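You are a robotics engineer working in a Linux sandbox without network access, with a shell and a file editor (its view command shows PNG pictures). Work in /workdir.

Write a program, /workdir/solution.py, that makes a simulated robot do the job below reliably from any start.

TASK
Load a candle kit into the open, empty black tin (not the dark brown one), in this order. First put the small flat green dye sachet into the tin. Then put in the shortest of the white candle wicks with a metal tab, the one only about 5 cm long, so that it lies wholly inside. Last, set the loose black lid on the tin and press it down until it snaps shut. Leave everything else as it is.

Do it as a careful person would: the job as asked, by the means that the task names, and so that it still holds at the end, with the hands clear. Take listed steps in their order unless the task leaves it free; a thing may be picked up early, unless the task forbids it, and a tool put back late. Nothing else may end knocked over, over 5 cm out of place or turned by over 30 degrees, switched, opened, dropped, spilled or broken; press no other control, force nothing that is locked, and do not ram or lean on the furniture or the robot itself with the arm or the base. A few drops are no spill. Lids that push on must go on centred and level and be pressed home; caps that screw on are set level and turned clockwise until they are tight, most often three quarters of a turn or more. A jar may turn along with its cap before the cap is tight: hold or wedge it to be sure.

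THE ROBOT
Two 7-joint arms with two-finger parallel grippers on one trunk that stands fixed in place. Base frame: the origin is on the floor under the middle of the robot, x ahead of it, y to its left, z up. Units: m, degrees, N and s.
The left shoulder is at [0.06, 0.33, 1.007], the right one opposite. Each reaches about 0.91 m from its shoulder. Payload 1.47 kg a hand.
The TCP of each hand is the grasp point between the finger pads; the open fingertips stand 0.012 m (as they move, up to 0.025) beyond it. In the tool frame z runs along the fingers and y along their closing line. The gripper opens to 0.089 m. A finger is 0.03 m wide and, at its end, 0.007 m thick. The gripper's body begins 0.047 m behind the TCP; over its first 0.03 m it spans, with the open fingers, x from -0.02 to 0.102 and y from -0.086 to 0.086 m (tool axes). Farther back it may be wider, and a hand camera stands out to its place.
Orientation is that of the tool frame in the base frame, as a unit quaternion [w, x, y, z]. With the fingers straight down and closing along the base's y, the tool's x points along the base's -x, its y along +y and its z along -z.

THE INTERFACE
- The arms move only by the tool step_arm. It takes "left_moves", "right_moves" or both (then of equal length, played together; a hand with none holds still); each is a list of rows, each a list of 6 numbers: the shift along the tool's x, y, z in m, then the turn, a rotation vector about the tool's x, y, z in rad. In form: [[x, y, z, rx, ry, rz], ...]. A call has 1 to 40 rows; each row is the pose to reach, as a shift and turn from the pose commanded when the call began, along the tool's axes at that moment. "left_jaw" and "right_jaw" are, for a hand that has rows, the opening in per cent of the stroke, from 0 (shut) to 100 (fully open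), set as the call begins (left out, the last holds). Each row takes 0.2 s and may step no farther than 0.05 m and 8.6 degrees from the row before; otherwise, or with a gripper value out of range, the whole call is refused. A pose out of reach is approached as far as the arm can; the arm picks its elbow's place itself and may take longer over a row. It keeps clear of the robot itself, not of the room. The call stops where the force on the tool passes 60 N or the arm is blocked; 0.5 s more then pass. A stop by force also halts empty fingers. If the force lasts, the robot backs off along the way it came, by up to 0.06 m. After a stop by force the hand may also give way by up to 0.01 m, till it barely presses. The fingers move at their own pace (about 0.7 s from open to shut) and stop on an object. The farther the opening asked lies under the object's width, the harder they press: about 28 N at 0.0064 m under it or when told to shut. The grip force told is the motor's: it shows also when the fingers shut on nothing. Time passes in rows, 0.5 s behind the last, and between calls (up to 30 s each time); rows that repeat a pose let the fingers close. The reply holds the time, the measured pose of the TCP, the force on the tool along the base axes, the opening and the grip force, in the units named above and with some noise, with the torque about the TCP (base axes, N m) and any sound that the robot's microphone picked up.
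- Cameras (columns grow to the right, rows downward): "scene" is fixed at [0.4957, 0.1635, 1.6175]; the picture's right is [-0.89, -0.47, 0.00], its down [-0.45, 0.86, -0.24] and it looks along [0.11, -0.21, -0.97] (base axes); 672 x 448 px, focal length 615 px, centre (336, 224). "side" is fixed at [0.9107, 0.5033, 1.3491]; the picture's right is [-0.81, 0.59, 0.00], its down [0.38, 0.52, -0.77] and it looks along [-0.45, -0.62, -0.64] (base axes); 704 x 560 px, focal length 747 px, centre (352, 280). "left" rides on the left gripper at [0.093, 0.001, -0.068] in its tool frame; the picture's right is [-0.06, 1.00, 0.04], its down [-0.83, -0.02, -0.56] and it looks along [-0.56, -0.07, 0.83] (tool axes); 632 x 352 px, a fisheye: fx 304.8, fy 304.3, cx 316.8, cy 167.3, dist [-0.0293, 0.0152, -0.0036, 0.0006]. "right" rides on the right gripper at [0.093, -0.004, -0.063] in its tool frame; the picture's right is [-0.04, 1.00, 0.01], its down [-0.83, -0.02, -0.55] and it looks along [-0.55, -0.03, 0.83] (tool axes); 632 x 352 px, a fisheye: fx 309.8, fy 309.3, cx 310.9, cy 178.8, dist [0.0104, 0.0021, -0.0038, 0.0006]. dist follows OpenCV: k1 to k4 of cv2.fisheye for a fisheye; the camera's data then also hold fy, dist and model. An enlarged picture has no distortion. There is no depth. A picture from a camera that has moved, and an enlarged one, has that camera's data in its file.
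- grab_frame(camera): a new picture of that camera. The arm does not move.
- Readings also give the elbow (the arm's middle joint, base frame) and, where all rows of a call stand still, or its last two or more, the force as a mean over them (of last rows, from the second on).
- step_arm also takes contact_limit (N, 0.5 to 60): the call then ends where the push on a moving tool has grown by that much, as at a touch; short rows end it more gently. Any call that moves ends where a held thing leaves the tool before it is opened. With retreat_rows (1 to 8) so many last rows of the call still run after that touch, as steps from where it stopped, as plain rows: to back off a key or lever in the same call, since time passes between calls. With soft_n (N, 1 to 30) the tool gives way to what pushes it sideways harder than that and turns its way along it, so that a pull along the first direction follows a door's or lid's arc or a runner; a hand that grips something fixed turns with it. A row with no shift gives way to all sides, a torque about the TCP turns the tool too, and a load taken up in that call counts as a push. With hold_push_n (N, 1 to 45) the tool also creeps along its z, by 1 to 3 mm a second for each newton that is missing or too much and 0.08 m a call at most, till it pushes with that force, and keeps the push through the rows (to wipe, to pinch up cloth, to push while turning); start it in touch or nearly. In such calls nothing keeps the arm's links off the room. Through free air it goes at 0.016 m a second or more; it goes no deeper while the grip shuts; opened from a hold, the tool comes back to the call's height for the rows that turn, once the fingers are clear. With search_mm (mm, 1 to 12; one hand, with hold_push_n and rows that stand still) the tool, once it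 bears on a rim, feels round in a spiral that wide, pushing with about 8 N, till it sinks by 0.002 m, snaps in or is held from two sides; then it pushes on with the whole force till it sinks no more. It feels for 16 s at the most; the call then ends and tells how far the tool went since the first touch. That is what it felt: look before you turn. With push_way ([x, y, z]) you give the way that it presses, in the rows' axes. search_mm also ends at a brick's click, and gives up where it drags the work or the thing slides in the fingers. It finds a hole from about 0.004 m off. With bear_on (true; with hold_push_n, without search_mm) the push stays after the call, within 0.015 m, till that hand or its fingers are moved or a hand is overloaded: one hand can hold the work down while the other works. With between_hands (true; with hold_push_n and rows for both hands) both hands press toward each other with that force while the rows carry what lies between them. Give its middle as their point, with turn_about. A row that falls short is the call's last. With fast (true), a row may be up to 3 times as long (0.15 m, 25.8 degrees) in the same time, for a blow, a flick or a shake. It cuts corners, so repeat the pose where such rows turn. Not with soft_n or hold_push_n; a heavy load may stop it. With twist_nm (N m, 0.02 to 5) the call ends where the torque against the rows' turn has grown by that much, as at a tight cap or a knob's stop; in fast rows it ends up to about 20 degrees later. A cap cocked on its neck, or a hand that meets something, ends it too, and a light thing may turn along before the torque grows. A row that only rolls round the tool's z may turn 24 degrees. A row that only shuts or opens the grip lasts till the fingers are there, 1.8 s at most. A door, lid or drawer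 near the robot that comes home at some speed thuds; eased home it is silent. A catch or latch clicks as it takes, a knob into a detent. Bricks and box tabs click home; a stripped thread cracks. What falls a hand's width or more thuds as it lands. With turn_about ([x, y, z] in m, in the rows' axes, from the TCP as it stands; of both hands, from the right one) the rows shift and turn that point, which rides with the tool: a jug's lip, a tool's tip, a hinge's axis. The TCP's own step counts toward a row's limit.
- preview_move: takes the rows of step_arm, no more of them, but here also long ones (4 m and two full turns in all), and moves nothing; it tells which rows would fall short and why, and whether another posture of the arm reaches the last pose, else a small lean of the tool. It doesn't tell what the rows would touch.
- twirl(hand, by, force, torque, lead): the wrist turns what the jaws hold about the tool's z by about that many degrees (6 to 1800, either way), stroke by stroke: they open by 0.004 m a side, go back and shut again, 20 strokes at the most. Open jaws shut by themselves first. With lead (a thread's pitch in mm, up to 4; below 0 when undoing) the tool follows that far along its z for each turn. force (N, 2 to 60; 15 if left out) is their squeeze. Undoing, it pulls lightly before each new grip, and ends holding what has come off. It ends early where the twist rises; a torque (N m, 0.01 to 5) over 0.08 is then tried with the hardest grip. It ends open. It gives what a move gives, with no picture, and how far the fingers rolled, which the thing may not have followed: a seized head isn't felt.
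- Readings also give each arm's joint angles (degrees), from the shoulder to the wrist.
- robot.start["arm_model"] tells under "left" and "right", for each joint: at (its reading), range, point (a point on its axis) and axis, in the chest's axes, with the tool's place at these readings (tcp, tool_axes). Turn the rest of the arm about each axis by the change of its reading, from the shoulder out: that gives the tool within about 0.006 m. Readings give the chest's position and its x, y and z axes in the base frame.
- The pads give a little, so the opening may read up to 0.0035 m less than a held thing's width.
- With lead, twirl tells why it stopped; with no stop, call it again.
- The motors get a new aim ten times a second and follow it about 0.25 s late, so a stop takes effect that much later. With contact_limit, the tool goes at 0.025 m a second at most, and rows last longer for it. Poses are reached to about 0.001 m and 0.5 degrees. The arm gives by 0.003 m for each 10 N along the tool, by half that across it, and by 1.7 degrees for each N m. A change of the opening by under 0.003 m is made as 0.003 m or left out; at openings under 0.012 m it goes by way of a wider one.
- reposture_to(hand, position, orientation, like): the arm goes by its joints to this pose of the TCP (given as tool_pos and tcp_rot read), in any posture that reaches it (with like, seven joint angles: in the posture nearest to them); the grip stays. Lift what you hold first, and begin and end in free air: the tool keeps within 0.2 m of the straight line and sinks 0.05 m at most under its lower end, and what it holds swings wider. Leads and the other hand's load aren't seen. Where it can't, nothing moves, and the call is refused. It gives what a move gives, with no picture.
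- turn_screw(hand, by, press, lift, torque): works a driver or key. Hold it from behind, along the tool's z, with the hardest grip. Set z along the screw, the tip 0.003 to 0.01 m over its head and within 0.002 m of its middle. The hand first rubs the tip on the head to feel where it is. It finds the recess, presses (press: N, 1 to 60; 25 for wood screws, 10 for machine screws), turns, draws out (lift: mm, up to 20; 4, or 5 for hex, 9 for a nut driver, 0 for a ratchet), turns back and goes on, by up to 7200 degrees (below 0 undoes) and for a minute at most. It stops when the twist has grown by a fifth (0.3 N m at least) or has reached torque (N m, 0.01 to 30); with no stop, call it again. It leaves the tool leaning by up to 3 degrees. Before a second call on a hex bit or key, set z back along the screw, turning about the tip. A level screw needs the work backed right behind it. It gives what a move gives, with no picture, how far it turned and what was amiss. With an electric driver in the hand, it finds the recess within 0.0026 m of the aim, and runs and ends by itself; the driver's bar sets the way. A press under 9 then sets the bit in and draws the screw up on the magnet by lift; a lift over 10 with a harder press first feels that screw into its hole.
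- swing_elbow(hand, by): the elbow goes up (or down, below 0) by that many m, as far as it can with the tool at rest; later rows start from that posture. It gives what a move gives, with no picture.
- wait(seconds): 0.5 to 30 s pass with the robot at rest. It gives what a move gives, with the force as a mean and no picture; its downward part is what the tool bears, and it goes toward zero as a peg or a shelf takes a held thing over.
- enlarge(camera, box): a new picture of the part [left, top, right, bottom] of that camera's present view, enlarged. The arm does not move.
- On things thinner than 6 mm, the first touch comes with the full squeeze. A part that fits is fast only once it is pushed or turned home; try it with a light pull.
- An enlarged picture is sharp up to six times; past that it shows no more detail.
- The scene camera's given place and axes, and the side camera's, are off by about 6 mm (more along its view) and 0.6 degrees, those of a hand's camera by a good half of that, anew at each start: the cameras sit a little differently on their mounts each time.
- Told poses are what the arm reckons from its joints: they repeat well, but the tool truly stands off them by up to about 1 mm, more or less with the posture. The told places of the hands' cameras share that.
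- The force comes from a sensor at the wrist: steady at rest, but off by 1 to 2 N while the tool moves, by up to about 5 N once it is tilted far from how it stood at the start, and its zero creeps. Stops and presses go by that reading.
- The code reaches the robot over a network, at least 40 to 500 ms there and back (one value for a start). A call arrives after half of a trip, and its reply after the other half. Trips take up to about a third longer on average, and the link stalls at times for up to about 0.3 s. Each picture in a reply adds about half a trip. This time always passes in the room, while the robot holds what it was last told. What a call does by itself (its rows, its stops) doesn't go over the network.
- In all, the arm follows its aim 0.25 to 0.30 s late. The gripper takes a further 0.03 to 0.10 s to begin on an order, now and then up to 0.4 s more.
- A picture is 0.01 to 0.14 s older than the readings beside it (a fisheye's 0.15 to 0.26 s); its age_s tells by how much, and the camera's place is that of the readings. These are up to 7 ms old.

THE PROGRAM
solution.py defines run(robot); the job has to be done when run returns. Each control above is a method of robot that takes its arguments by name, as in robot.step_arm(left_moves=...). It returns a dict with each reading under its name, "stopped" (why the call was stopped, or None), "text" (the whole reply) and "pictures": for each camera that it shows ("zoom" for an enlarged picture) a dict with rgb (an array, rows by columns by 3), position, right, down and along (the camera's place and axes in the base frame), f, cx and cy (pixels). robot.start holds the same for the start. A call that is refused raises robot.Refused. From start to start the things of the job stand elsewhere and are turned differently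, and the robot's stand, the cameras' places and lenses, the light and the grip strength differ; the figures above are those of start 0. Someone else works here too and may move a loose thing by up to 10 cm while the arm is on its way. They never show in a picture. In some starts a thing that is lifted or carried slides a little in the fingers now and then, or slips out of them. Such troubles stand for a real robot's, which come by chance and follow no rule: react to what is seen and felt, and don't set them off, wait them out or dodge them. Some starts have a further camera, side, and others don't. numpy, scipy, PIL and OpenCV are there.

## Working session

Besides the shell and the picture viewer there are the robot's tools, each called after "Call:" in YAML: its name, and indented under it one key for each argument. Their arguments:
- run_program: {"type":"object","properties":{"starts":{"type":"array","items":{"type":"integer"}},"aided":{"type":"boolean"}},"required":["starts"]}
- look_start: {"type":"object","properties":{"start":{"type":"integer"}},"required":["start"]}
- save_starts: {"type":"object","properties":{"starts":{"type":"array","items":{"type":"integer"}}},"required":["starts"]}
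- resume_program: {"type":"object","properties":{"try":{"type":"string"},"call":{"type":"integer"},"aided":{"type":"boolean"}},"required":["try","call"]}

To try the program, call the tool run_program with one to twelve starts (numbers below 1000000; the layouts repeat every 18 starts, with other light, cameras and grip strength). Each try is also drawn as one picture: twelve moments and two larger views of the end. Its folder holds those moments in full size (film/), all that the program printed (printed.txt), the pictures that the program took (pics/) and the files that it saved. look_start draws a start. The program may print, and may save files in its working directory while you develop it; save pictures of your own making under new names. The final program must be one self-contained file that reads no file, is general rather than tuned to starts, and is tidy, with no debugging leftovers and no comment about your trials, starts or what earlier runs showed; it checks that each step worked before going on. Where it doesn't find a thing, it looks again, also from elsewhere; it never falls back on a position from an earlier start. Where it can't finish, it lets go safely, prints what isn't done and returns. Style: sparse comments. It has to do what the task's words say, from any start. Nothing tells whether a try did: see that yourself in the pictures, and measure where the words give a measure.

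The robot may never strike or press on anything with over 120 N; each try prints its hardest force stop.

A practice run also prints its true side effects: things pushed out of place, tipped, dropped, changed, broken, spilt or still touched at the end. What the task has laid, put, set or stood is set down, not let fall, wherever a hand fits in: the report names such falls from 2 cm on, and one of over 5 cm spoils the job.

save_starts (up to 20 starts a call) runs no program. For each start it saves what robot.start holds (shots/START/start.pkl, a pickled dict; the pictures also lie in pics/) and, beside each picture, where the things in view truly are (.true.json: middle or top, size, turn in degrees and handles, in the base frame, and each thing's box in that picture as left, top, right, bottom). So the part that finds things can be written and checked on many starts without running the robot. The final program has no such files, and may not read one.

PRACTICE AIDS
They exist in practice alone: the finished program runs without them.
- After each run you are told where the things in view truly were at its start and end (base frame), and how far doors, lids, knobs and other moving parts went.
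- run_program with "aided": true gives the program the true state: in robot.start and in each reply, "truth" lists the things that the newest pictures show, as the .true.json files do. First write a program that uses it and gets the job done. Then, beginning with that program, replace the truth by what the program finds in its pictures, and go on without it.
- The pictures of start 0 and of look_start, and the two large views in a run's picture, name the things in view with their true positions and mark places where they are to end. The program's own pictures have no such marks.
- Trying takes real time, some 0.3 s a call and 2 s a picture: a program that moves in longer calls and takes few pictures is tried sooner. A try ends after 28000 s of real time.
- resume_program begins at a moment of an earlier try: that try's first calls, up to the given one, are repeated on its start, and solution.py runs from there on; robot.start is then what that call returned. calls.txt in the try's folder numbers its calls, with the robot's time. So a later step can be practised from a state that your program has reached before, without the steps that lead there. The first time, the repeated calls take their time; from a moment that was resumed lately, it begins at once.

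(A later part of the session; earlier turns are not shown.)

```bash
cd /workdir; sed -n 1,560p dev/main.py
```

```text
"""Loads a candle kit: the dye sachet and the short wick go into the black tin, then its lid is pressed shut."""
import itertools
from dataclasses import dataclass, replace

import cv2
import numpy as np
from scipy import ndimage, sparse
from scipy.optimize import least_squares
from scipy.spatial.transform import Rotation

UP = np.array([0.0, 0.0, 1.0])
LEVEL = 1 - UP
STROKE = 0.0889
REACH = 0.88
WORKSPACE = np.array([[0.2, -1.1], [1.0, 1.1]])
ELBOW_UP = [-12, -30, 0, 135, 0, 74, 0]
ATTEMPTS = 8
HARDEST_PUSH = 50

# Outlines, as (radius, height) circles, and full heights, in units of the thing's radius.
OUTLINE = {"tin": [(1, 0.8), (0.958, 1.08)], "lid": [(1, 0.03), (0.965, 0.27), (0.943, 0.335)]}
HEIGHT = {"tin": 1.11, "lid": 0.35, "wick": 0.5, "sachet": 0.15}


class Stuck(Exception):
    pass


# ---------------------------------------------------------------- geometry

def unit(v):
    return v / np.linalg.norm(v, axis=-1, keepdims=True)


def apart(a, b):
    return np.linalg.norm((a - b)[..., :2], axis=-1)


def heading(v):
    return np.degrees(np.arctan2(v[1], v[0]))


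def toward(yaw):
    yaw = np.radians(yaw)
    return np.stack([np.cos(yaw), np.sin(yaw), 0 * yaw], -1)


def ring(middle, radius, count=36):
    return middle + radius * toward(np.linspace(0, 360, count, endpoint=False))


def grid(low, high, cell, z):
    x, y = np.meshgrid(np.arange(low[0], high[0], cell), np.arange(low[1], high[1], cell))
    return np.dstack([x, y, np.full_like(x, z)])


def fingertip(opening, x=0.0):
    """A point of the tool frame, level with the fingers' ends."""
    beyond = np.interp(opening, [0, 0.013, 0.027, 0.045, 0.062, 0.076, 0.089],
                       [0.0241, 0.0248, 0.0248, 0.0235, 0.0204, 0.0169, 0.0121])
    return np.array([x, 0, beyond])


def outside_hand(points, opening):
    """How far points of the tool frame lie outside the hand's envelope."""
    x, y, back = points[:, 0], np.abs(points[:, 1]), fingertip(opening)[2] - points[:, 2]
    side = opening / 2 + np.interp(back, [0.005, 0.007, 0.042, 0.066], [0.007, 0.012, 0.019, 0.048])
    front = np.interp(-points[:, 2], [0.02, 0.046, 0.047], [0.016, 0.025, 0.11])
    rear = np.interp(back, [0.045, 0.07, 0.09, 0.105], [0.016, 0.025, 0.03, 0.06])
    return np.max([y - side, x - front, -x - rear, -back], 0)


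@dataclass
class Pose:
    """A TCP pose: the camera's side faces `yaw`, and the fingers lean that way from straight down by `tilt`."""
    pos: np.ndarray
    yaw: float
    tilt: float

    @classmethod
    def putting(cls, tool_point, place, yaw, tilt):
        return cls(place - cls(place, yaw, tilt).rot @ tool_point, yaw, tilt)

    @property
    def rot(self):
        return Rotation.from_euler("ZXY", [self.yaw, 180, self.tilt], degrees=True).as_matrix()

    def __add__(self, shift):
        return replace(self, pos=self.pos + shift)

    def at(self, tool_points):
        return self.pos + tool_points @ self.rot.T

    def back(self, distance):
        return self + -distance * self.rot[:, 2]

    def steps_to(self, other, count):
        steps = np.linspace([*self.pos, self.yaw, self.tilt], [*other.pos, other.yaw, other.tilt], count + 1)
        return [Pose(step[:3], *step[3:]) for step in steps[1:]]


@dataclass
class Thing:
    """`pos` is the middle of the underside, `size` the length or diameter."""
    kind: str
    pos: np.ndarray
    size: float
    score: float
    yaw: float = 0.0
    width: float = 0.0

    @property
    def radius(self):
        return self.size / 2

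    @property
    def top(self):
        return self.pos + HEIGHT[self.kind] * self.radius * UP


@dataclass
class Grasp:
    """At `pose` the fingers end level with the thing's underside, which lies at the tool's `point`."""
    thing: Thing
    pose: Pose
    point: np.ndarray
    opening: float
    closing: float
    cost: float


# ---------------------------------------------------------------- pictures

def blur(image, sigma):
    return cv2.GaussianBlur(image, (0, 0), sigma)


def undistort(picture):
    """A hand camera's fisheye picture as a pinhole one, with the open fingers marked as hidden."""
    lens = np.array([[picture["f"], 0, picture["cx"]], [0, picture["fy"], picture["cy"]], [0, 0, 1]])
    flat = np.array([[330.0, 0, 399.5], [0, 330, 239.5], [0, 0, 1]])
    maps = cv2.fisheye.initUndistortRectifyMap(lens, np.array(picture["dist"], float), np.eye(3), flat,
                                               (800, 480), cv2.CV_32FC1)
    rgb = cv2.remap(picture["rgb"], *maps, cv2.INTER_CUBIC, borderMode=cv2.BORDER_REPLICATE)
    rows, columns = np.indices(rgb.shape[:2])
    across, below = np.abs(columns - 399.5) / 330, (rows - 239.5) / 330
    fingers = (below > 0.1) & (across > 0.24) & (across < 0.42 + 0.9 * below)
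    hidden = fingers | (maps[1] < 0) | (maps[1] > len(picture["rgb"]) - 1)
    return dict(picture, rgb=rgb, f=330.0, cx=400, cy=240, hidden=hidden)


class View:
    """A pinhole picture with its camera; `mount` corrects the camera's told pose."""

    def __init__(self, picture, mount=np.zeros(6)):
        self.rgb, self.f, self.hidden = picture["rgb"], picture["f"], picture.get("hidden", False)
        self.centre = np.array([picture["cx"], picture["cy"]]) - 0.5
        told = Rotation.from_matrix([picture[key] for key in ("right", "down", "along")])
        self.axes = (Rotation.from_rotvec(mount[3:]) * told).as_matrix()
        self.pos = picture["position"] + mount[:3] @ self.axes

    def project(self, points):
        v = (points - self.pos) @ self.axes.T
        return v[..., :2] / np.maximum(v[..., 2:], 1e-3) * self.f + self.centre

    def rays(self, pixels):
        return unit(np.c_[(pixels - self.centre) / self.f, np.ones(len(pixels))] @ self.axes)

    def sample(self, points, image=None):
        """The picture's values at a 2-D array of points, NaN where it doesn't show them."""
        image = (self.rgb if image is None else image).astype(np.float32)
        image[self.hidden] = np.nan
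        return cv2.remap(image, self.project(points).astype(np.float32), None, cv2.INTER_LINEAR,
                         borderValue=(np.nan,) * 4)


class Plan:
    """A view redrawn to scale on a level plane: columns run along x, rows along y."""

    def __init__(self, view, z, cell=None):
        self.cell = cell or np.clip((view.pos[2] - z) / view.f, 0.0003, 0.0008)
        coarse = grid(*WORKSPACE, 0.01, z)
        shown = coarse[np.isfinite(view.sample(coarse)[..., 0]), :2]
        shown = shown if len(shown) else WORKSPACE[:1]
        self.low = shown.min(0) - 0.01
        rgb = view.sample(grid(self.low, shown.max(0) + 0.01, self.cell, z))
        self.seen = ndimage.binary_erosion(np.isfinite(rgb[..., 0]))
        self.rgb = np.nan_to_num(rgb)

    def filter(self, image, operation, radius):
        disc = cv2.getStructuringElement(cv2.MORPH_ELLIPSE, (2 * round(radius / self.cell) + 1,) * 2)
        return cv2.morphologyEx(image, operation, disc)

    def patches(self, mask, shortest, longest):
        """For each wholly seen patch of about that extent: its cells, the cells round it, and its points."""
        count, labels, stats, _ = cv2.connectedComponentsWithStats(mask.astype(np.uint8))
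        sides, margin = stats[:, 2:4] * self.cell, round(0.01 / self.cell)
        for label in np.flatnonzero((np.hypot(*sides.T) > shortest) & (sides.max(1) < longest) & (np.arange(count) > 0)):
            left, top, width, height, _ = stats[label]
            corner = np.maximum([top - margin, left - margin], 0)
            patch = labels[corner[0]:top + height + margin, corner[1]:left + width + margin] == label
            gap = ndimage.distance_transform_edt(~ndimage.binary_fill_holes(patch)) * self.cell
            inside, around = np.argwhere(gap == 0) + corner, np.argwhere((gap > 0.003) & (gap < 0.007)) + corner
            if len(around) and self.seen[tuple((np.argwhere(gap < 0.004) + corner).T)].all():
                yield tuple(inside.T), tuple(around.T), self.low + self.cell * inside[:, ::-1]


# ---------------------------------------------------------------- surveying

def tracks(pictures):
    """Features seen in three or more pictures: picture index, pixel and track number of each sighting."""
    sift = cv2.SIFT_create(1200, contrastThreshold=0.012, enable_precise_upscale=True)
    found = [sift.detectAndCompute(cv2.cvtColor(p["rgb"], cv2.COLOR_RGB2GRAY), None) for p in pictures]
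    pixel = np.array([key.pt for keys, _ in found for key in keys])
    owner = np.array([i for i, (keys, _) in enumerate(found) for _ in keys])
    first, views, links = np.searchsorted(owner, range(len(found))), [View(p) for p in pictures], []
    for i, j in itertools.combinations(np.flatnonzero(np.bincount(owner) > 1), 2):
        pairs = cv2.BFMatcher().knnMatch(found[i][1], found[j][1], k=2)
        a, b = np.array([(m.queryIdx + first[i], m.trainIdx + first[j]) for m, n in pairs
                         if m.distance < 0.75 * n.distance], int).reshape(-1, 2).T
        normal = unit(np.cross(views[i].rays(pixel[a]), views[j].rays(pixel[b])))
        meet = np.abs(normal @ (views[i].pos - views[j].pos)) < 0.015
        links.append(np.c_[a, b][meet & (np.linalg.norm(pixel[a] - pixel[b], axis=1) > 3)])
    links = np.concatenate(links)
    graph = sparse.coo_matrix((np.ones(len(links)), links.T), (len(pixel),) * 2)
    track = sparse.csgraph.connected_components(graph, directed=False)[1]
    keep = np.bincount(np.unique(np.c_[track, owner], axis=0)[:, 0])[track] >= 3
    return owner[keep], pixel[keep], np.unique(track[keep], return_inverse=True)[1]


def calibrate(pictures):
    """The mounting error of a hand camera, and the points that its pictures agree on."""
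    owner, pixel, track = tracks(pictures)
    spread = np.r_[[0.003] * 3, [0.006] * 3]

    def triangulate(mount):
        origin, ray = np.zeros((2, len(pixel), 3))
        for i, picture in enumerate(pictures):
            view = View(picture, mount)
            origin[owner == i], ray[owner == i] = view.pos, view.rays(pixel[owner == i])
        across = np.eye(3) - ray[:, :, None] * ray[:, None, :]
        a, b = np.tile(1e-9 * np.eye(3), (track.max() + 1, 1, 1)), np.zeros((track.max() + 1, 3, 1))
        np.add.at(a, track, across)
        np.add.at(b, track, across @ origin[..., None])
        points = np.linalg.solve(a, b)[..., 0]
        return points, (across @ unit(points[track] - origin)[..., None])[..., 0]

    mount = np.zeros(6)
    for limit in (0.03, 0.006, 0.003):
        points, miss = triangulate(mount)
        good = ndimage.maximum(np.linalg.norm(miss, axis=1), track, np.arange(len(points))) < limit
        mount = spread * least_squares(lambda x: np.r_[triangulate(x * spread)[1][good[track]].ravel() / 0.002, x],
                                       mount / spread, loss="soft_l1").x
    return mount, triangulate(mount)[0][good]


def table_height(points, middle):
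    """The lowest level on which many of the points lie, or None if there are too few."""
    z = np.sort(points[(apart(points, middle) < 0.35) & (np.abs(points[:, 2] - middle[2]) < 0.2), 2])
    crowd = np.searchsorted(z, z + 0.004) - np.arange(len(z))
    if crowd.max(initial=0) < 8:
        return None
    first = np.argmax(crowd >= 0.4 * crowd.max())
    return np.median(z[first:first + crowd[first]])


def relief(views, middle):
    """Points on the edges and markings of whatever stands on the table, by a sweep over heights."""
    details = []
    for view in views:
        image = np.log(view.rgb.astype(np.float32) + 25)
        detail = blur(image, 0.8) - blur(image, 2.5)
        details.append(detail / np.sqrt(blur((detail ** 2).sum(2), 4) + 0.012 ** 2)[..., None])
    heights = middle[2] + np.arange(-0.006, 0.13, 0.002)
    points, agreement = grid(middle - 0.28, middle + 0.28, 0.0013, 0), []
    for height in heights:
        samples = np.array([view.sample(points + height * UP, detail) for view, detail in zip(views, details)])
        count = np.isfinite(samples[..., 0]).sum(0)
        samples[~np.isfinite(samples)] = 0
        own, total = np.einsum("vijc,vijc->ij", samples, samples), samples.sum(0)
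        shared = blur(np.einsum("ijc,ijc->ij", total, total) - own, 2.5)
        agreement.append((shared / (count - 1).clip(2) / (blur(own, 2.5) + 0.15 * count.clip(4)))[::2, ::2])
    agreement = np.array(agreement)
    peak = (agreement > 0.5) & (agreement >= ndimage.maximum_filter1d(agreement, 15, axis=0))
    backed = ndimage.uniform_filter(peak.astype(np.float32), 5) > 10 / 5 ** 3
    level, row, column = np.nonzero(peak & backed & (heights > middle[2] + 0.007)[:, None, None])
    return points[2 * row, 2 * column] + heights[level, None] * UP


def bare_table(view, places):
    """The picture's pixels that have the colour which prevails round the given places."""
    samples = view.sample(np.array([ring(place, 0.05) for place in places])).reshape(-1, 3)
    samples = samples[np.isfinite(samples[:, 0])]
    if not len(samples):
        return np.full(view.rgb.shape[:2], np.nan)
    table, rgb = np.median(samples, 0) + 5, blur(view.rgb, 1) + 5.0
    hue = table / table.sum()
    off = np.linalg.norm(rgb / rgb.sum(2, keepdims=True) - hue, axis=2)
    return (off < 0.55 * np.linalg.norm(hue - 1 / 3)) & (rgb.sum(2) > 0.55 * table.sum())


# ---------------------------------------------------------------- finding things

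def distinct(things):
    kept = []
    for thing in sorted(things, key=lambda thing: -thing.score):
        if all(apart(thing.pos, other.pos) > 0.02 for other in kept):
            kept.append(thing)
    return kept


def find_discs(view, z, kind):
    """Black discs of the size of the tin and its lid, taken for `kind` and to stand at height z."""
    plan = Plan(view, z + 0.03 * HEIGHT[kind], 0.0015)
    value = plan.rgb.max(2)
    around = cv2.dilate(cv2.medianBlur(value.astype(np.uint8), 15), np.ones((55, 55))) + 1.0
    black = np.clip((0.36 - value / around) / 0.12, 0, 1) * plan.seen
    other = (1 - black) * plan.seen * (value > 30)
    distance = np.hypot(*np.mgrid[-32:33, -32:33]) * plan.cell

    def share(image, inner, outer):
        band = ((distance >= inner) & (distance < outer)).astype(np.float32)
        return cv2.filter2D(image.astype(np.float32), -1, band / band.sum(), borderType=cv2.BORDER_CONSTANT)

    radii = np.arange(0.025, 0.043, 0.0015)
    scores = np.array([share(black, r - 0.012, r - 0.001) ** 2 * share(other, r + 0.002, r + 0.007) for r in radii])
    neutral = share(np.abs(plan.rgb[..., 0] - plan.rgb[..., 2]) < 14, 0.018, 0.027) > 0.5
    score = scores.max(0)
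    peaks = np.argwhere((score > 0.38) & (score >= ndimage.maximum_filter(score, 9)) & neutral)
    return distinct(Thing(kind, np.r_[plan.low + plan.cell * np.array([column, row]), z],
                          2 * radii[scores[:, row, column].argmax()], score[row, column]) for row, column in peaks)


def fit_round(view, thing, shift=0.005, rise=0.0, growth=0.003, lean=0.0, band=0.008):
    """Fits the tin or lid to its outline, within about these bounds; the score is the share of it that is seen."""
    step = 0.5 * np.linalg.norm(thing.top - view.pos) / view.f
    radii = thing.radius + np.arange(-band - 0.008, band + 0.012, step)
    points = np.stack([ring(thing.top, radius, 120) for radius in radii], 1)
    rays = unit(points - view.pos)
    brightening = np.nan_to_num(ndimage.gaussian_filter1d(view.sample(points, view.rgb.max(2)), 2, axis=1, order=1))
    spread = np.array([shift, shift, rise, growth, lean, lean])

    def beyond(rays, x):
        change = x * spread
        radius, axis = thing.radius + change[3], unit(np.r_[change[4:], 1])
        reach, gaps = rays / (rays @ axis)[..., None], []
        for size, height in OUTLINE[thing.kind]:
            middle = thing.pos + change[:3] + axis * height * radius - view.pos
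            gaps.append(np.linalg.norm(reach * (middle @ axis) - middle, axis=-1) - size * radius)
        return np.min(gaps, 0)

    x = np.zeros(6)
    for width in (band, band / 2, max(0.0015, 4 * step)):
        near = brightening * (np.abs(beyond(rays, x)) < width)
        edge = rays[np.arange(len(rays)), near.argmax(1)][near.max(1) > 3]
        x = least_squares(lambda x: np.r_[beyond(edge, x) / max(width / 8, step), x], x, loss="cauchy").x
    score = (np.abs(beyond(edge, x)) < max(0.0005, 2 * step)).sum() / len(rays)
    return replace(thing, pos=thing.pos + (x * spread)[:3], size=thing.size + 2 * x[3] * growth, score=score)


def find_sachets(view, z):
    """Filled rectangles of some 3 cm that are greener than what lies round them."""
    plan = Plan(view, z + 0.002)
    rgb, found = blur(plan.rgb, 0.0005 / plan.cell) + 5, []
    for share, lowest in ((rgb[..., 1] / rgb.sum(2), 0.34), (rgb[..., 1] / rgb[..., :2].sum(2), 0.42)):
        share = plan.filter(plan.filter(share, cv2.MORPH_CLOSE, 0.001), cv2.MORPH_OPEN, 0.002)
        for level in lowest + np.arange(0, 0.13, 0.01):
            for inside, around, points in plan.patches(share > level, 0.03, 0.06):
                middle, sides, yaw = cv2.minAreaRect(points.astype(np.float32))
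                fill = len(points) * plan.cell ** 2 / np.prod(np.add(sides, plan.cell))
                red, green, blue = np.median(rgb[inside], 0)
                contrast = min(np.median(share[inside]) - level, level - np.percentile(share[around], 70))
                if (min(sides) > 0.02 and 0.026 < max(sides) < 0.046 and fill > 0.75 and contrast > 0.008
                        and 0.82 < green / red < 1.2 and blue < 0.78 * green and green > 40):
                    found.append(Thing("sachet", np.r_[middle, z], max(sides), contrast * fill ** 4,
                                       yaw + 90 * (sides[1] > sides[0]), min(sides)))
    return distinct(found)


def find_wicks(view, z):
    """Thin pale lines of some 5 cm with both ends free."""
    plan = Plan(view, z + 0.003)
    rgb, found = np.log(blur(plan.rgb, max(0.0004 / plan.cell, 1.1)) + 30), []
    ridge = plan.filter(rgb[..., 1:].min(2) - 0.6 * rgb[..., 0], cv2.MORPH_TOPHAT, 0.0035)
    for level in 0.035 * 1.4 ** np.arange(8):
        for inside, around, points in plan.patches(ridge > level, 0.033, 0.064):
            axes = np.linalg.svd(points - points.mean(0), full_matrices=False)[2]
            along, across = axes @ (points - points.mean(0)).T
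            curve = np.polyfit(along, across, 2)
            length, width, bow = np.ptp(along), 4 * np.median(np.abs(across - np.polyval(curve, along))), abs(curve[0])
            clutter = np.percentile(np.abs(rgb[around] - np.median(rgb[around], 0)).max(1), 80)
            contrast = min(np.median(ridge[inside]) - level, level - np.percentile(ridge[around], 97))
            score = contrast / (clutter + 0.05) ** 2 * np.exp(-((length - 0.048) / 0.02) ** 2) * min(1, 0.2 + bow / 6)
            if 0.033 < length < 0.064 and width < 0.005 and bow < 13 and score > 0.25:
                middle = points.mean(0) + axes[0] * (along.min() + along.max()) / 2
                found.append(Thing("wick", np.r_[middle, z], length, score, heading(axes[0])))
    return distinct(found)


def find(kind, view, z):
    if kind in OUTLINE:
        return find_discs(view, z, kind)
    return find_sachets(view, z) if kind == "sachet" else find_wicks(view, z)


def contents(view, tin):
    """What shows inside a round outline: the green area, and the points of the longest pale line."""
    cell = 0.0004
    points = grid(tin.pos - 1.2 * tin.radius, tin.pos + 1.2 * tin.radius, cell, tin.pos[2] + 0.007)
    _, green, blue = blur(np.nan_to_num(view.sample(points)), 1.2).transpose(2, 0, 1)
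    within = apart(points, tin.pos) < 0.93 * tin.radius
    dye = within & (green - blue > np.percentile((green - blue)[within], 20) + 8)
    ridge = cv2.morphologyEx(np.log(blue + 10), cv2.MORPH_TOPHAT, cv2.getStructuringElement(cv2.MORPH_ELLIPSE, (15, 15)))
    labels, count = ndimage.label(ndimage.binary_opening(within & (ridge > 0.22) & (blue > 0.55 * green), np.ones((3, 3))))
    lines = [points[labels == label + 1] for label in range(count)]
    return dye.sum() * cell ** 2, max(lines, key=extent, default=tin.pos[None])


def extent(points):
    return 2 * cv2.minEnclosingCircle(points[:, :2].astype(np.float32))[1]


# ---------------------------------------------------------------- the arms

class Arm:
    """One arm with its hand camera. `pose` is where it was last told to go."""

    def __init__(self, robot, name):
        self.robot, self.name, self.reply, self.sounds = robot, name, robot.start, ""
        self.shoulder = np.add(robot.start["chest position"], robot.start["arm_model"][name]["point"][0])
        self.lens, self.mount = robot.start["pictures"][name], None
        pos, rot = self.measured()
        camera = View(self.lens)
        self.eye, self.eye_axes = (camera.pos - pos) @ rot, camera.axes @ rot
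        rest = np.array([0.38, 0.4 * np.sign(self.shoulder[1]), pos[2]])
        self.rest = Pose(rest, self.facing(rest), 0)
        self.pose = self.rot = None

    def read(self, key):
        return np.array(self.reply[f"{self.name}_{key}"])

    def measured(self):
        return self.read("tool_pos"), Rotation.from_quat(np.roll(self.read("tcp_rot"), -1)).as_matrix()

    def where(self, tool_points):
        pos, rot = self.measured()
        return pos + tool_points @ rot.T

    def in_tool(self, place):
        pos, rot = self.measured()
        return (place - pos) @ rot

    def facing(self, place):
        return heading(place - self.shoulder)

    def slack(self, pose):
        """How much farther the wrist could be from the shoulder at this pose."""
        axis = pose.rot[:, 2]
        wrist = pose.pos - 0.247 * axis - self.shoulder
        return 0.649 - np.hypot(wrist @ axis, np.linalg.norm(np.cross(wrist, axis)) - 0.076)

    def upright(self, tool_point, place, tilt=0):
        """The pose that puts a tool point at a place, leaning out no more than the reach calls for."""
        poses = [Pose.putting(tool_point, place, self.facing(place), t) for t in range(tilt, 42, 2)]
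        return next((pose for pose in poses if self.slack(pose) > 0.015), poses[-1])

    def viewpoint(self, place, yaw, tilt):
        pose = Pose.putting(self.eye, place, yaw, tilt)
        while self.slack(pose) < 0.02 and apart(pose.pos, self.shoulder) > 0.3:
            pose += -0.01 * toward(self.facing(pose.pos))
        return pose

    def park(self):
        if self.pose is self.rest:
            return
        if self.pose is not None:
            self.move(self.pose + ((self.rest.pos[2] - 0.05 - self.pose.pos[2]) * UP - 0.08 * toward(self.facing(self.pose.pos))))
        turn = np.roll(Rotation.from_matrix(self.rest.rot).as_quat(), 1)
        self.reply = self.robot.reposture_to(hand=self.name, position=self.rest.pos.tolist(),
                                             orientation=turn.tolist(), like=ELBOW_UP)
        self.pose, self.rot = self.rest, self.rest.rot

    def move(self, goal, opening=None, step=0.04, settle=0, **options):
        """Goes straight to the goal and tells whether it got there."""
        turn = np.hypot(goal.yaw - self.pose.yaw, goal.tilt - self.pose.tilt)
        if turn > 120:
            return all(self.move(pose, opening, step, settle, **options) for pose in self.pose.steps_to(goal, 2))
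        start, distance = self.pose, np.linalg.norm(goal.pos - self.pose.pos)
        poses = start.steps_to(goal, int(np.clip(np.ceil(max(distance / step, turn / 7)), 1, 40 - settle))) + [goal] * settle
        options[f"{self.name}_moves"] = [
            np.r_[(pose.pos - start.pos) @ self.rot, Rotation.from_matrix(self.rot.T @ pose.rot).as_rotvec()].tolist()
            for pose in poses]
        if opening is not None:
            options[f"{self.name}_jaw"] = float(np.clip(100 * opening / STROKE, 0, 100))
        self.reply = self.robot.step_arm(**options)
        self.sounds += str(self.reply.get("heard", ""))
        if not self.reply["stopped"] and "out of reach" not in self.reply["text"]:
            self.pose, self.rot = goal, goal.rot
            return True
        pos, self.rot = self.measured()
        yaw = goal.yaw + (heading(self.rot[:, 0]) - goal.yaw + 180) % 360 - 180
        self.pose = Pose(pos, yaw, np.degrees(np.arcsin(self.rot[2, 0])))
        return False

    def ease(self, goal, step=0.002, force=3):
        return self.move(goal, step=step, contact_limit=force)

    def set_jaws(self, opening):
        self.move(self.pose, opening, settle=4)

    def wide_view(self):
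        return undistort(self.robot.grab_frame(camera=self.name)["pictures"][self.name])

    def enlarged(self, middle, half):
        size = np.array(self.lens["rgb"].shape[1::-1])
        half = min(half, size[1] / 2)
        middle = np.clip(middle, half, size - half)
        box = np.r_[middle - half, middle + half].round().astype(int).tolist()
        return self.robot.enlarge(camera=self.name, box=box)["pictures"]["zoom"]

    def view_of(self, place, radius):
        v = self.eye_axes @ (self.in_tool(place) - self.eye)
        distance, f = np.linalg.norm(v), self.lens["f"]
        middle = unit(v[:2]) * np.arccos(v[2] / distance) * f + [self.lens["cx"], self.lens["cy"]]
        return View(self.enlarged(middle, np.arctan(radius / distance) * f), self.mount)


# ---------------------------------------------------------------- the job

class Job:
    def __init__(self, robot):
        self.robot = robot
        self.arms = [Arm(robot, "left"), Arm(robot, "right")]
        self.overhead = min(arm.rest.pos[2] for arm in self.arms) + 0.06
        self.middle = np.array([0.65, 0, self.overhead - 0.36])
        self.clutter, self.ground = np.zeros((0, 3)), []
        self.known, self.seen_by, self.view, self.held = {}, {}, None, None
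        self.chance = np.random.default_rng(0)

    @property
    def table(self):
        return self.middle[2]

    def set_table(self, z):
        for thing in self.known.values():
            thing.pos = thing.pos + (z - self.table) * UP
        self.middle[2] = z

    # ---- looking

    def fixed_views(self):
        self.arm.park()
        for name in ("scene", "side"):
            if name in self.robot.start["pictures"]:
                yield View(self.robot.grab_frame(camera=name)["pictures"][name])

    def sweeping_views(self):
        for aside, ahead in itertools.product((0, 0.2, -0.2), (-0.08, 0.1)):
            place = np.r_[self.middle[:2] + [ahead, aside], self.overhead]
```

```bash
cd /workdir; sed -n 560,1100p dev/main.py
```

```text
            place = np.r_[self.middle[:2] + [ahead, aside], self.overhead]
            self.use(min(self.arms, key=lambda arm: apart(arm.shoulder, place) - 0.15 * (arm is self.arm)), place)
            self.travel(self.arm.viewpoint(place, self.arm.facing(place), 30), STROKE)
            yield View(self.arm.wide_view(), self.arm.mount)

    def sightings(self, kind, view, within=0.45):
        return [thing for thing in find(kind, view, self.table) if apart(thing.pos, self.middle) < within
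                and min(apart(thing.pos, arm.shoulder) for arm in self.arms) < REACH]

    def take_stock(self):
        for arm in self.arms:
            arm.park()
        for view in self.fixed_views():
            things = [thing for kind, count in (("lid", 2), ("sachet", 1), ("wick", 1))
                      for thing in self.sightings(kind, view, np.inf)[:count]]
            if things:
                self.middle = np.median([thing.pos for thing in things], 0)
            if len(things) > 2:
                break
        places = np.array([thing.pos for thing in things if apart(thing.pos, self.middle) < 0.35] or [self.middle])
        self.use(min(self.arms, key=lambda arm: apart(places, arm.shoulder).max()), *places)

    def switch_to(self, arm):
        if arm is not self.arm:
            self.arm.park()
            self.arm = arm

    def use(self, arm, *places):
        self.switch_to(arm)
        if arm.mount is None:
            self.survey(np.array([*places, *(thing.pos for thing in self.known.values())]))

    def survey(self, places):
        """Calibrates the hand's camera and maps the table from six viewpoints."""
        arm, wide, narrow = self.arm, [], []
        middle = (places.min(0) + places.max(0)) / 2 * LEVEL
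        yaw = arm.facing(middle)
        for onward in (0.05, 0.12, -0.03):
            for ahead, aside, turn, tilt in ((0, 0.09, 70, 15), (0, 0.07, 0, 34), (-0.08, 0, 0, 42),
                                             (0.05, 0, 0, 34), (0, -0.07, 0, 34), (0, -0.09, -70, 15)):
                place = middle + (onward + ahead) * toward(yaw) + aside * toward(yaw + 90) + self.overhead * UP
                arm.move(arm.viewpoint(place, yaw + turn, tilt), STROKE, settle=4)
                wide.append(arm.wide_view())
                narrow.append(arm.enlarged([arm.lens["cx"], arm.lens["cy"]], np.inf))
            arm.mount, points = calibrate(narrow)
            z = table_height(points, middle + self.table * UP)
            if z is not None:
                break
        else:
            raise Stuck("the table's height could not be measured")
        if not self.ground:
            self.set_table(z)
        views = [View(picture, arm.mount) for picture in wide]
        self.clutter = np.r_[self.clutter, relief(views, middle + 0.03 * toward(yaw) + self.table * UP)]
        self.ground += [(view, bare_table(view, places * LEVEL + self.table * UP)) for view in views]
        for thing in self.known.values():
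            self.remember(thing)

    def remember(self, thing):
        self.known[thing.kind] = thing
        own = (apart(self.clutter, thing.pos) < thing.radius + 0.009) & (self.clutter[:, 2] < thing.top[2] + 0.01)
        self.clutter = self.clutter[~own]

    def look_down(self, place, offset=0.0):
        arm, yaw = self.arm, self.arm.facing(place)
        self.travel(arm.viewpoint(place * LEVEL + (self.table + 0.23) * UP - offset * toward(yaw), yaw, 28), STROKE)
        return arm.view_of(place, 0.085)

    def measure(self, view, guess):
        things = find(guess.kind, view, guess.pos[2])
        if guess.kind in OUTLINE:
            things = [fit for fit in (fit_round(view, disc) for disc in things) if fit.score > 0.4]
        things = [thing for thing in things if apart(thing.pos, guess.pos) < 0.05]
        return max(things, key=lambda thing: thing.score, default=None)

    def is_as_tall(self, thing):
        """Tells the tin from its lid: taken for the other one, it seems to shift in a view from aside."""
        arm = self.arm
        self.travel(arm.pose + 0.08 * toward(arm.facing(thing.pos) + 100))
        again = fit_round(arm.view_of(thing.pos, 0.085), thing)
        return again.score > 0.35 and apart(again.pos, thing.pos) < 0.0035

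    def inspect(self, guess):
        for offset in (0, 0.06):
            view = self.look_down(guess.pos, offset)
            thing = self.measure(view, guess)
            if thing and apart(thing.pos, guess.pos) > 0.025:
                view = self.look_down(thing.pos, offset)
                thing = self.measure(view, thing)
            if thing:
                self.view, last = view, self.known.get(thing.kind)
                familiar = thing.kind not in OUTLINE or (last and apart(thing.pos, last.pos) < 0.02)
                return thing if familiar or self.is_as_tall(thing) else None

    def guesses(self, kind):
        if kind in self.known:
            yield self.known[kind]
        else:
            agreed = [thing for view, _ in self.ground[-5:-1] for thing in self.sightings(kind, view)]
            yield from distinct(replace(thing, score=self.likelihood(thing, agreed)) for thing in agreed)[:1]
        for view in itertools.chain(self.fixed_views(), self.sweeping_views(), self.fixed_views()):
            yield from self.sightings(kind, view)[:3]

    def likelihood(self, thing, sightings):
        support = sum(other.score for other in sightings if apart(other.pos, thing.pos) < 0.015)
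        if thing.kind in OUTLINE:
            heights = self.clutter[apart(self.clutter, thing.pos) < thing.radius + 0.005, 2] - self.table
            if (np.sum(np.abs(heights - 0.032) < 0.011) > 40) != (thing.kind == "tin"):
                support *= 0.1
        return support

    def locate(self, kind):
        """Finds a thing and measures it from close by, with the arm that suits it."""
        for guess in self.guesses(kind):
            taken = [thing.pos for other, thing in self.known.items() if other in OUTLINE and other != kind]
            if guess is not self.known.get(kind) and any(apart(guess.pos, pos) < 0.025 for pos in taken):
                continue
            self.use(min(self.arms, key=lambda arm: self.effort(arm, guess)), guess.pos)
            thing = self.inspect(guess)
            if thing:
                self.seen_by[kind] = self.arm
                self.remember(thing)
                return thing
        raise Stuck(f"the {kind} was not found")

    # ---- planning

    def walls(self, skip):
        rounds = [thing for kind, thing in self.known.items() if kind in OUTLINE and kind != skip]
        rings = [ring(place, thing.radius) for thing in rounds for place in np.linspace(thing.pos, thing.top, 3)]
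        return np.reshape(rings, (-1, 3))

    def hemmed_in(self, grasp):
        points = (self.walls(grasp.thing.kind) - grasp.pose.pos) @ grasp.pose.rot
        return np.any(outside_hand(points, grasp.opening) < 0)

    def crowding(self, poses, opening, skip):
        """How much of what stands on the table lies in the way of the hand and its load."""
        points, total = np.r_[self.clutter, self.walls(skip)], 0
        for pose in poses:
            gap = outside_hand((points - pose.pos) @ pose.rot, opening)
            if self.held:
                load = pose.at(self.held.point)
                beside = apart(points, load) - self.held.thing.radius
                gap = np.minimum(gap, np.maximum(beside, np.abs(points[:, 2] - load[2] - 0.006) - 0.008))
            total += np.clip(1 - gap / 0.003, 0, 3).sum()
        return total

    def covered(self, points):
        """The share of these places at which something other than bare table was seen."""
        points = (points * LEVEL + self.table * UP).reshape(1, -1, 3)
        votes = np.concatenate([view.sample(points, bare) for view, bare in self.ground])
        return np.mean(np.nansum(votes, 0) < 0.6 * np.isfinite(votes).sum(0))

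    def strain(self, arm, pose):
        turn = abs(pose.yaw - arm.facing(pose.pos))
        return np.interp(arm.slack(pose), [-1, 0, 0.006, 0.025], [1000, 30, 1, 0]) + np.interp(turn, [30, 95, 115], [0, 0.5, 30])

    def grasps(self, arm, thing):
        if thing.kind == "sachet":
            ways = [(turn, tilt, -0.012, span, span + 0.009, 0.4 * span, cost + abs(tilt - 25) / 10)
                    for turns, span, cost in (((90, 270), thing.size, 0), ((0, 180), thing.width, 2))
                    for turn in turns for tilt in (18, 25, 32)]
        elif thing.kind == "wick":
            ways = [(turn, tilt, 0, 0.005, opening, 0, tilt / 8 + (opening < 0.02) / 2)
                    for turn in (0, 180) for tilt in (0, 8, 15) for opening in (0.016, 0.024)]
        else:
            ways = [(turn, tilt, -0.011, thing.size, thing.size + 0.014, thing.size - 0.009, abs(tilt - 28) / 12)
                    for turn in range(0, 360, 12) for tilt in (28, 34, 40)]
        facing = arm.facing(thing.pos)
        for turn, tilt, x, span, opening, closing, cost in ways:
            yaw = facing + (thing.yaw + turn - facing + 180) % 360 - 180
            if abs(yaw - facing) < 115:
                pose = Pose.putting(fingertip(span, x), thing.pos, yaw, tilt)
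                pose += (thing.pos - pose.at(fingertip(span, -0.0155))) * UP
                yield Grasp(thing, pose, (thing.pos - pose.pos) @ pose.rot, opening, closing, cost + self.strain(arm, pose))

    def effort(self, arm, thing):
        change = 0.8 * (arm is not self.arm)
        if thing.kind == "tin":
            return change + 20 * max(apart(thing.pos, arm.shoulder) - 0.82, 0)
        at_tin = arm.upright(fingertip(0), self.known["tin"].pos, 14 if thing.kind == "wick" else 26)
        lean = max(at_tin.tilt - 14, 0) / 3 if thing.kind == "wick" else 0
        return change + min(grasp.cost for grasp in self.grasps(arm, thing)) + self.strain(arm, at_tin) + lean

    def hindrance(self, grasp):
        pad = grid([-0.018, grasp.opening / 2 - 0.002], [0.019, grasp.opening / 2 + 0.01], 0.003, fingertip(grasp.opening)[2])
        footing = self.covered(grasp.pose.at(np.r_[pad, pad * [1, -1, 1]]))
        crowding = self.crowding([grasp.pose], grasp.opening, grasp.thing.kind)
        return 8 * footing + crowding / 15 + 3 * self.hemmed_in(grasp)

    def travel(self, goal, opening=None):
        """Goes up, across and down to the goal, by the lowest way that is clear."""
        arm, start = self.arm, self.arm.pose
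        width = max(arm.read("gripper_width"), opening or 0)
        skip = self.held and self.held.thing.kind

        def route(extra, retreat):
            height = goal.pos[2] + extra
            lifted = start + (max(height - start.pos[2], 0) * UP - retreat * toward(start.yaw))
            return [start, lifted, goal + extra * UP, goal]

        def cost(way):
            corners = route(*way)
            poses = [pose for a, b in zip(corners, corners[1:])
                     for pose in a.steps_to(b, int(np.ceil(np.linalg.norm(a.pos - b.pos) / 0.015)))]
            return max(self.crowding(poses, width, skip), 15) + 300 * sum(way) + 1000 * (min(map(arm.slack, corners[1:])) < 0)

        corners = route(*min(itertools.product((0, 0.02, 0.045, 0.08), (0, 0.025, 0.06)), key=cost))
        stops = [b for a, b in zip(corners, corners[1:]) if np.linalg.norm(a.pos - b.pos) > 0.008][:-1] + [goal]
        return all(arm.move(pose, opening, 0.015 if self.held else 0.04, 4 * (pose is goal)) for pose in stops)

    # ---- handling

    def withdraw(self):
        arm = self.arm
        arm.move(arm.pose + 0.006 * UP, step=0.003)
        arm.move(arm.pose.back(max(self.table + 0.09 - arm.pose.at(fingertip(0))[2], 0.02)), step=0.015)

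    def gripping(self):
        width = self.arm.read("gripper_width")
        if self.held.thing.kind == "wick":
            return 0.001 < width < 0.009
        return self.held.thing.kind == "sachet" or width > self.held.closing + 0.002

    def pick(self, thing, attempt):
        arm = self.arm
        grasp = min(self.grasps(arm, thing), key=lambda g: g.cost + self.hindrance(g) + self.chance.uniform(0, 0.6 * attempt))
        if arm.slack(grasp.pose) < 0 or self.hemmed_in(grasp):
            self.drag_clear(thing)
            return False
        if not self.reach_for(grasp):
            self.withdraw()
            self.drag_clear(self.locate(thing.kind))
            return False
        if self.clasp(grasp, attempt) if thing.kind == "lid" else self.pinch(grasp, attempt):
            self.held = grasp
            if self.gripping():
                arm.move(grasp.pose + 0.008 * UP, step=0.003)
                return True
            self.let_go(grasp.opening)
        self.withdraw()
        return False

    def reach_for(self, grasp):
        """Lowers the open fingers round the thing and onto the table, whose height is corrected by that touch."""
        arm = self.arm
        self.travel(grasp.pose.back(0.1), grasp.opening)
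        if not arm.ease(grasp.pose + 0.009 * UP, 0.005, 4):
            return False
        if grasp.thing.pos[2] > self.table + 0.01:
            return True
        arm.ease(grasp.pose + -0.014 * UP, 0.001, 2)
        error = arm.where(fingertip(grasp.opening, -0.0155))[2] - self.table
        if not -0.011 < error < 0.007:
            return False
        self.set_table(self.table + error)
        grasp.pose += error * UP
        return True

    def drag_clear(self, thing):
        """Slides a thing that is hemmed in to open ground, under one corner of the shut fingers."""
        arm, others = self.arm, [other for other in self.known.values() if other is not thing]

        def cramped(place):
            near = sum(max(other.radius + thing.radius + 0.04 - apart(place, other.pos), 0) for other in others)
            return 3 * self.covered(ring(place, thing.radius + 0.01)) + 50 * near + 20 * max(apart(place, arm.shoulder), 0.75)

        shift = min(ring(0, 0.035, 16), key=lambda shift: cramped(thing.pos + shift))
        pose = min((Pose.putting(fingertip(0, -0.0155), thing.top, arm.facing(thing.pos) + turn, tilt)
                    for turn in range(-90, 91, 30) for tilt in (15, 30, 45)),
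                   key=lambda pose: self.crowding([pose], 0, thing.kind) / 5 + self.strain(arm, pose))
        self.travel(pose + 0.07 * UP, 0)
        if not arm.ease(pose + -0.016 * UP, 0.002, 2):
            arm.move(arm.pose + -0.002 * UP)
            arm.ease(arm.pose + shift, 0.003, 8)
        self.withdraw()

    def pinch(self, grasp, attempt):
        arm = self.arm
        press = min(0.002 + 0.0005 * attempt, 0.0035) if grasp.thing.kind == "sachet" else -0.0005
        arm.move(grasp.pose + (arm.pose.pos[2] - press - grasp.pose.pos[2]) * UP, settle=1)
        arm.set_jaws(grasp.closing)
        return True

    def clasp(self, grasp, attempt):
        arm = self.arm
        arm.move(grasp.pose + 0.001 * UP, step=0.003, settle=3)
        lid = fit_round(arm.view_of(grasp.thing.pos, 0.055), grasp.thing, 0.002, 0, 0.001)
        if lid.score < 0.4 - 0.05 * attempt or apart(lid.pos, grasp.thing.pos) > 0.005:
            return False
        grasp.thing, grasp.point = lid, arm.in_tool(lid.pos)
        arm.set_jaws(grasp.closing)
        return True

    def let_go(self, opening):
        self.arm.set_jaws(opening)
        self.held = None

    def put_back(self):
        if self.held and self.gripping():
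            pose = self.held.pose
            self.travel(pose + 0.055 * UP)
            self.arm.ease(pose + 0.001 * UP)
            self.let_go(self.held.opening)
            self.withdraw()
        self.held = None

    def carry_over_tin(self, pose):
        """Brings the load over the tin, and sees that both are still there."""
        arm, tin = self.arm, self.known["tin"]
        if not (self.travel(pose) and self.gripping()):
            return False
        view = arm.view_of(tin.top, 0.06)
        seen = fit_round(view, tin, 0.005, 0.001, 0.0003)
        if seen.score < 0.3 or apart(seen.pos, tin.pos) > 0.005:
            return False
        if self.held.thing.kind == "sachet":
            between = arm.where(grid([-0.024, -0.003], [0, 0.003], 0.0005, fingertip(0)[2]))
            _, green, blue = view.sample(between).transpose(2, 0, 1)
            return np.mean(green - blue > 4 + 0.3 * green) > 0.3
        return True

    def place_sachet(self):
        arm, tin, grasp = self.arm, self.known["tin"], self.held
        pose = arm.upright(fingertip(grasp.thing.size, -0.012), tin.top, round(grasp.pose.tilt))
        if not self.carry_over_tin(pose + 0.025 * UP):
            return False
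        arm.ease(pose + -0.001 * UP, 0.003)
        self.let_go(grasp.opening - 0.007)
        arm.move(pose + 0.015 * UP, step=0.005)
        return True

    def place_wick(self):
        """The wick nearly spans the tin, so it goes in aslant: the low end first, then the high one."""
        arm, tin = self.arm, self.known["tin"]
        pose = arm.upright(fingertip(0.005), tin.top, 14)
        along, depth = toward(pose.yaw), tin.top[2] - self.table - 0.007
        if not self.carry_over_tin(pose + 0.02 * UP):
            return False
        for shift in (0, -0.004, 0.004, -0.008, 0.008):
            way = [pose + ((shift + ahead) * along + height * UP) for ahead, height in
                   ((0.005, 0.017), (0.005, 0.002), (-0.002, -0.001), (-0.002, -0.013), (0.001, -depth))]
            all(arm.ease(step) for step in way)
            if not self.gripping() or arm.pose.pos[2] < pose.pos[2] - 0.012:
                arm.move(arm.pose + 0.002 * UP)
                self.let_go(0.013)
                arm.move(arm.pose + 0.035 * UP, step=0.005)
                return True
            arm.move(arm.pose + (way[0].pos - arm.pose.pos) * UP, step=0.005)
        return False

    def tuck_in(self, tin, line):
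        """Pushes a wick that leans on the wall down flat."""
        arm, off = self.arm, (line.mean(0) - tin.pos) * LEVEL
        pose = arm.upright(fingertip(0), tin.pos + off * min(1, 0.006 / np.linalg.norm(off)))
        self.travel(pose + 0.07 * UP, 0)
        arm.ease(pose + 0.012 * UP, force=4)
        arm.move(pose + 0.07 * UP, step=0.008)

    def is_inside(self, kind, placed):
        for look in range(3):
            tin = self.locate("tin")
            dye, line = contents(self.view, tin)
            if kind == "sachet":
                return dye > 0.015 ** 2
            shown = extent(line) / self.known["wick"].size
            if shown < 0.4 or shown > 0.82 or look == 2:
                return shown > (0.4 if placed else 0.75)
            self.tuck_in(tin, line)

    def load(self, kind):
        for attempt in range(ATTEMPTS):
            thing = self.locate(kind)
            if self.seen_by["tin"] is not self.arm:
                self.locate("tin")
                thing = self.locate(kind)
            if self.pick(thing, attempt):
                placed = self.place_sachet() if kind == "sachet" else self.place_wick()
                self.put_back()
                if self.is_inside(kind, placed):
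                    return
        raise Stuck(f"the {kind} would not go into the tin")

    def line_up_lid(self):
        """Holds the lid beside the tin, over bare table, and measures both. Gives the pose that puts it on the rim."""
        arm, tin, grasp = self.arm, self.known["tin"], self.held

        def cost(pose):
            under = ring(pose.at(grasp.point), grasp.thing.radius + 0.01)
            return self.strain(arm, pose) + 4 * self.covered(under) + self.crowding([pose], grasp.opening, "lid") / 15

        beside = min((Pose.putting(grasp.point, tin.top + 0.008 * UP - (tin.size + 0.012) * toward(yaw), yaw, grasp.pose.tilt)
                      for yaw in arm.facing(tin.pos) + np.arange(-90, 91, 15)),
                     key=lambda pose: cost(pose) + self.strain(arm, pose + (tin.size + 0.012) * toward(pose.yaw)))
        if not (self.travel(beside) and self.gripping()):
            return None
        tin = fit_round(arm.view_of(tin.top, 0.052), tin, 0.005, 0, 0.001)
        lid = replace(grasp.thing, pos=arm.where(grasp.point))
        lid = fit_round(arm.view_of(lid.pos, 0.055), lid, 0.003, 0.0005, 0, 0.02)
        if tin.score < 0.4:
            return None
        self.remember(tin)
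        if lid.score > 0.4:
            grasp.point = arm.in_tool(lid.pos)
        return Pose.putting(grasp.point, tin.top, beside.yaw, beside.tilt)

    def seat_lid(self, level, slant):
        """Hooks the lid's lowered edge over the rim and slides it on till the tin follows, centred; then levels it."""
        arm, point, rim = self.arm, self.held.point, self.known["tin"].top

        def pose(ahead, height, slant):
            return Pose.putting(point, rim + ahead * toward(level.yaw) + height * UP, level.yaw, level.tilt + slant)

        def height():
            return arm.where(point)[2] - rim[2]

        if not (arm.move(pose(-0.007, 0.015, slant), step=0.012) and self.gripping()):
            return False
        arm.ease(pose(-0.007, -0.005, slant), 0.001, 1.5)
        for ahead in (0.002, 0.006, 0.01):
            if height() > 0.005 or not self.gripping():
                return False
            clear, slant = height() + 0.001, arm.pose.tilt - level.tilt
            arm.move(arm.pose + 0.001 * UP)
            arm.ease(pose(ahead, clear, slant), 0.001, 4)
            if arm.ease(pose(ahead + 0.003, -0.006, 0), 0.001, 4):
                arm.ease(pose(ahead + 0.0025, -0.016, 0), 0.001, 6)
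            if height() < -0.005:
                return height() > -0.013
        return False

    def place_lid(self):
        arm, grasp, home = self.arm, self.held, self.known["tin"].pos
        for slant in (12, 16):
            level = self.line_up_lid()
            if level is None:
                return
            if self.seat_lid(level, slant):
                arm.move(arm.pose + 0.001 * UP)
                arm.ease(arm.pose + (home - arm.where(grasp.point)) * LEVEL)
                self.known["tin"].pos[:2] = arm.where(grasp.point)[:2]
                self.let_go(grasp.opening)
            arm.move(arm.pose + 0.02 * UP, step=0.005)
            if not self.held:
                return

    def lid_on_tin(self):
        """Looks whether the lid lies on the tin, and tells whether it is centred there."""
        tin, lid = self.known["tin"], self.known["lid"]
        view = self.look_down(tin.top)
        lid = self.measure(view, replace(lid, pos=tin.top - 0.006 * UP))
        if lid is None or contents(view, replace(lid, size=0.9 * lid.size))[0] > 0.012 ** 2:
            self.locate("tin")
            return False
        self.remember(lid)
        return apart(lid.pos, tin.pos) < 0.005

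    def press(self, place):
        """Pushes down ever harder, till the lid snaps, while keeping the fingers from creeping sideways."""
        arm = self.arm
        pose = arm.upright(fingertip(0), place)
        if pose.tilt:
            pose = arm.upright(fingertip(0, -0.0155), place, pose.tilt)
        self.travel(pose.back(0.06), 0)
        arm.ease(pose + 0.012 * UP, 0.005, 5)
        if not arm.ease(pose + -0.012 * UP, 0.001):
            touch = arm.pose
            for _ in range(25):
                creep = (arm.read("tool_pos") - touch.pos - 0.00015 * arm.read("force")) * LEVEL
                moved = arm.move(arm.pose + (-0.0025 * UP - creep), step=0.001, settle=2)
                if not moved or "snap" in arm.sounds or arm.read("force")[2] > HARDEST_PUSH:
                    break
            arm.move(touch + 0.003 * UP, step=0.0015)
        self.withdraw()

    def snapped(self):
        return any("snap" in arm.sounds for arm in self.arms)

    def shut(self):
        for attempt in range(ATTEMPTS):
            if self.pick(self.locate("lid"), attempt):
                self.place_lid()
                self.put_back()
                if self.lid_on_tin():
                    break
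        else:
            raise Stuck("the lid would not sit on the tin")
        place = self.known["lid"].pos
        self.switch_to(min(self.arms, key=lambda arm: max(apart(place, arm.shoulder), 0.68) - 0.02 * (arm is self.arm)))
        for offset in (np.zeros(3), *ring(0, 0.018, 4)):
            if not self.snapped():
                self.press(self.known["lid"].top + offset)
        if not self.snapped():
            raise Stuck("the lid did not snap")

    def clear_hands(self):
        self.put_back()
        self.arm.park()


def run(robot):
    job = Job(robot)
    steps = [("look over the table", job.take_stock),
             ("find the tin", lambda: job.locate("tin")),
             ("put the dye sachet into the tin", lambda: job.load("sachet")),
             ("put the short wick into the tin", lambda: job.load("wick")),
             ("shut the tin with its lid", job.shut),
             ("clear the hands", job.clear_hands)]
    for done, (_, step) in enumerate(steps):
        try:
            step()
        except (Stuck, robot.Refused) as trouble:
            print(f"Stopped, as {trouble}. Not done: {'; '.join(name for name, _ in steps[done:-1])}.")
            job.clear_hands()
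            return
    print("The sachet and the wick are in the tin, and its lid has snapped shut.")
```

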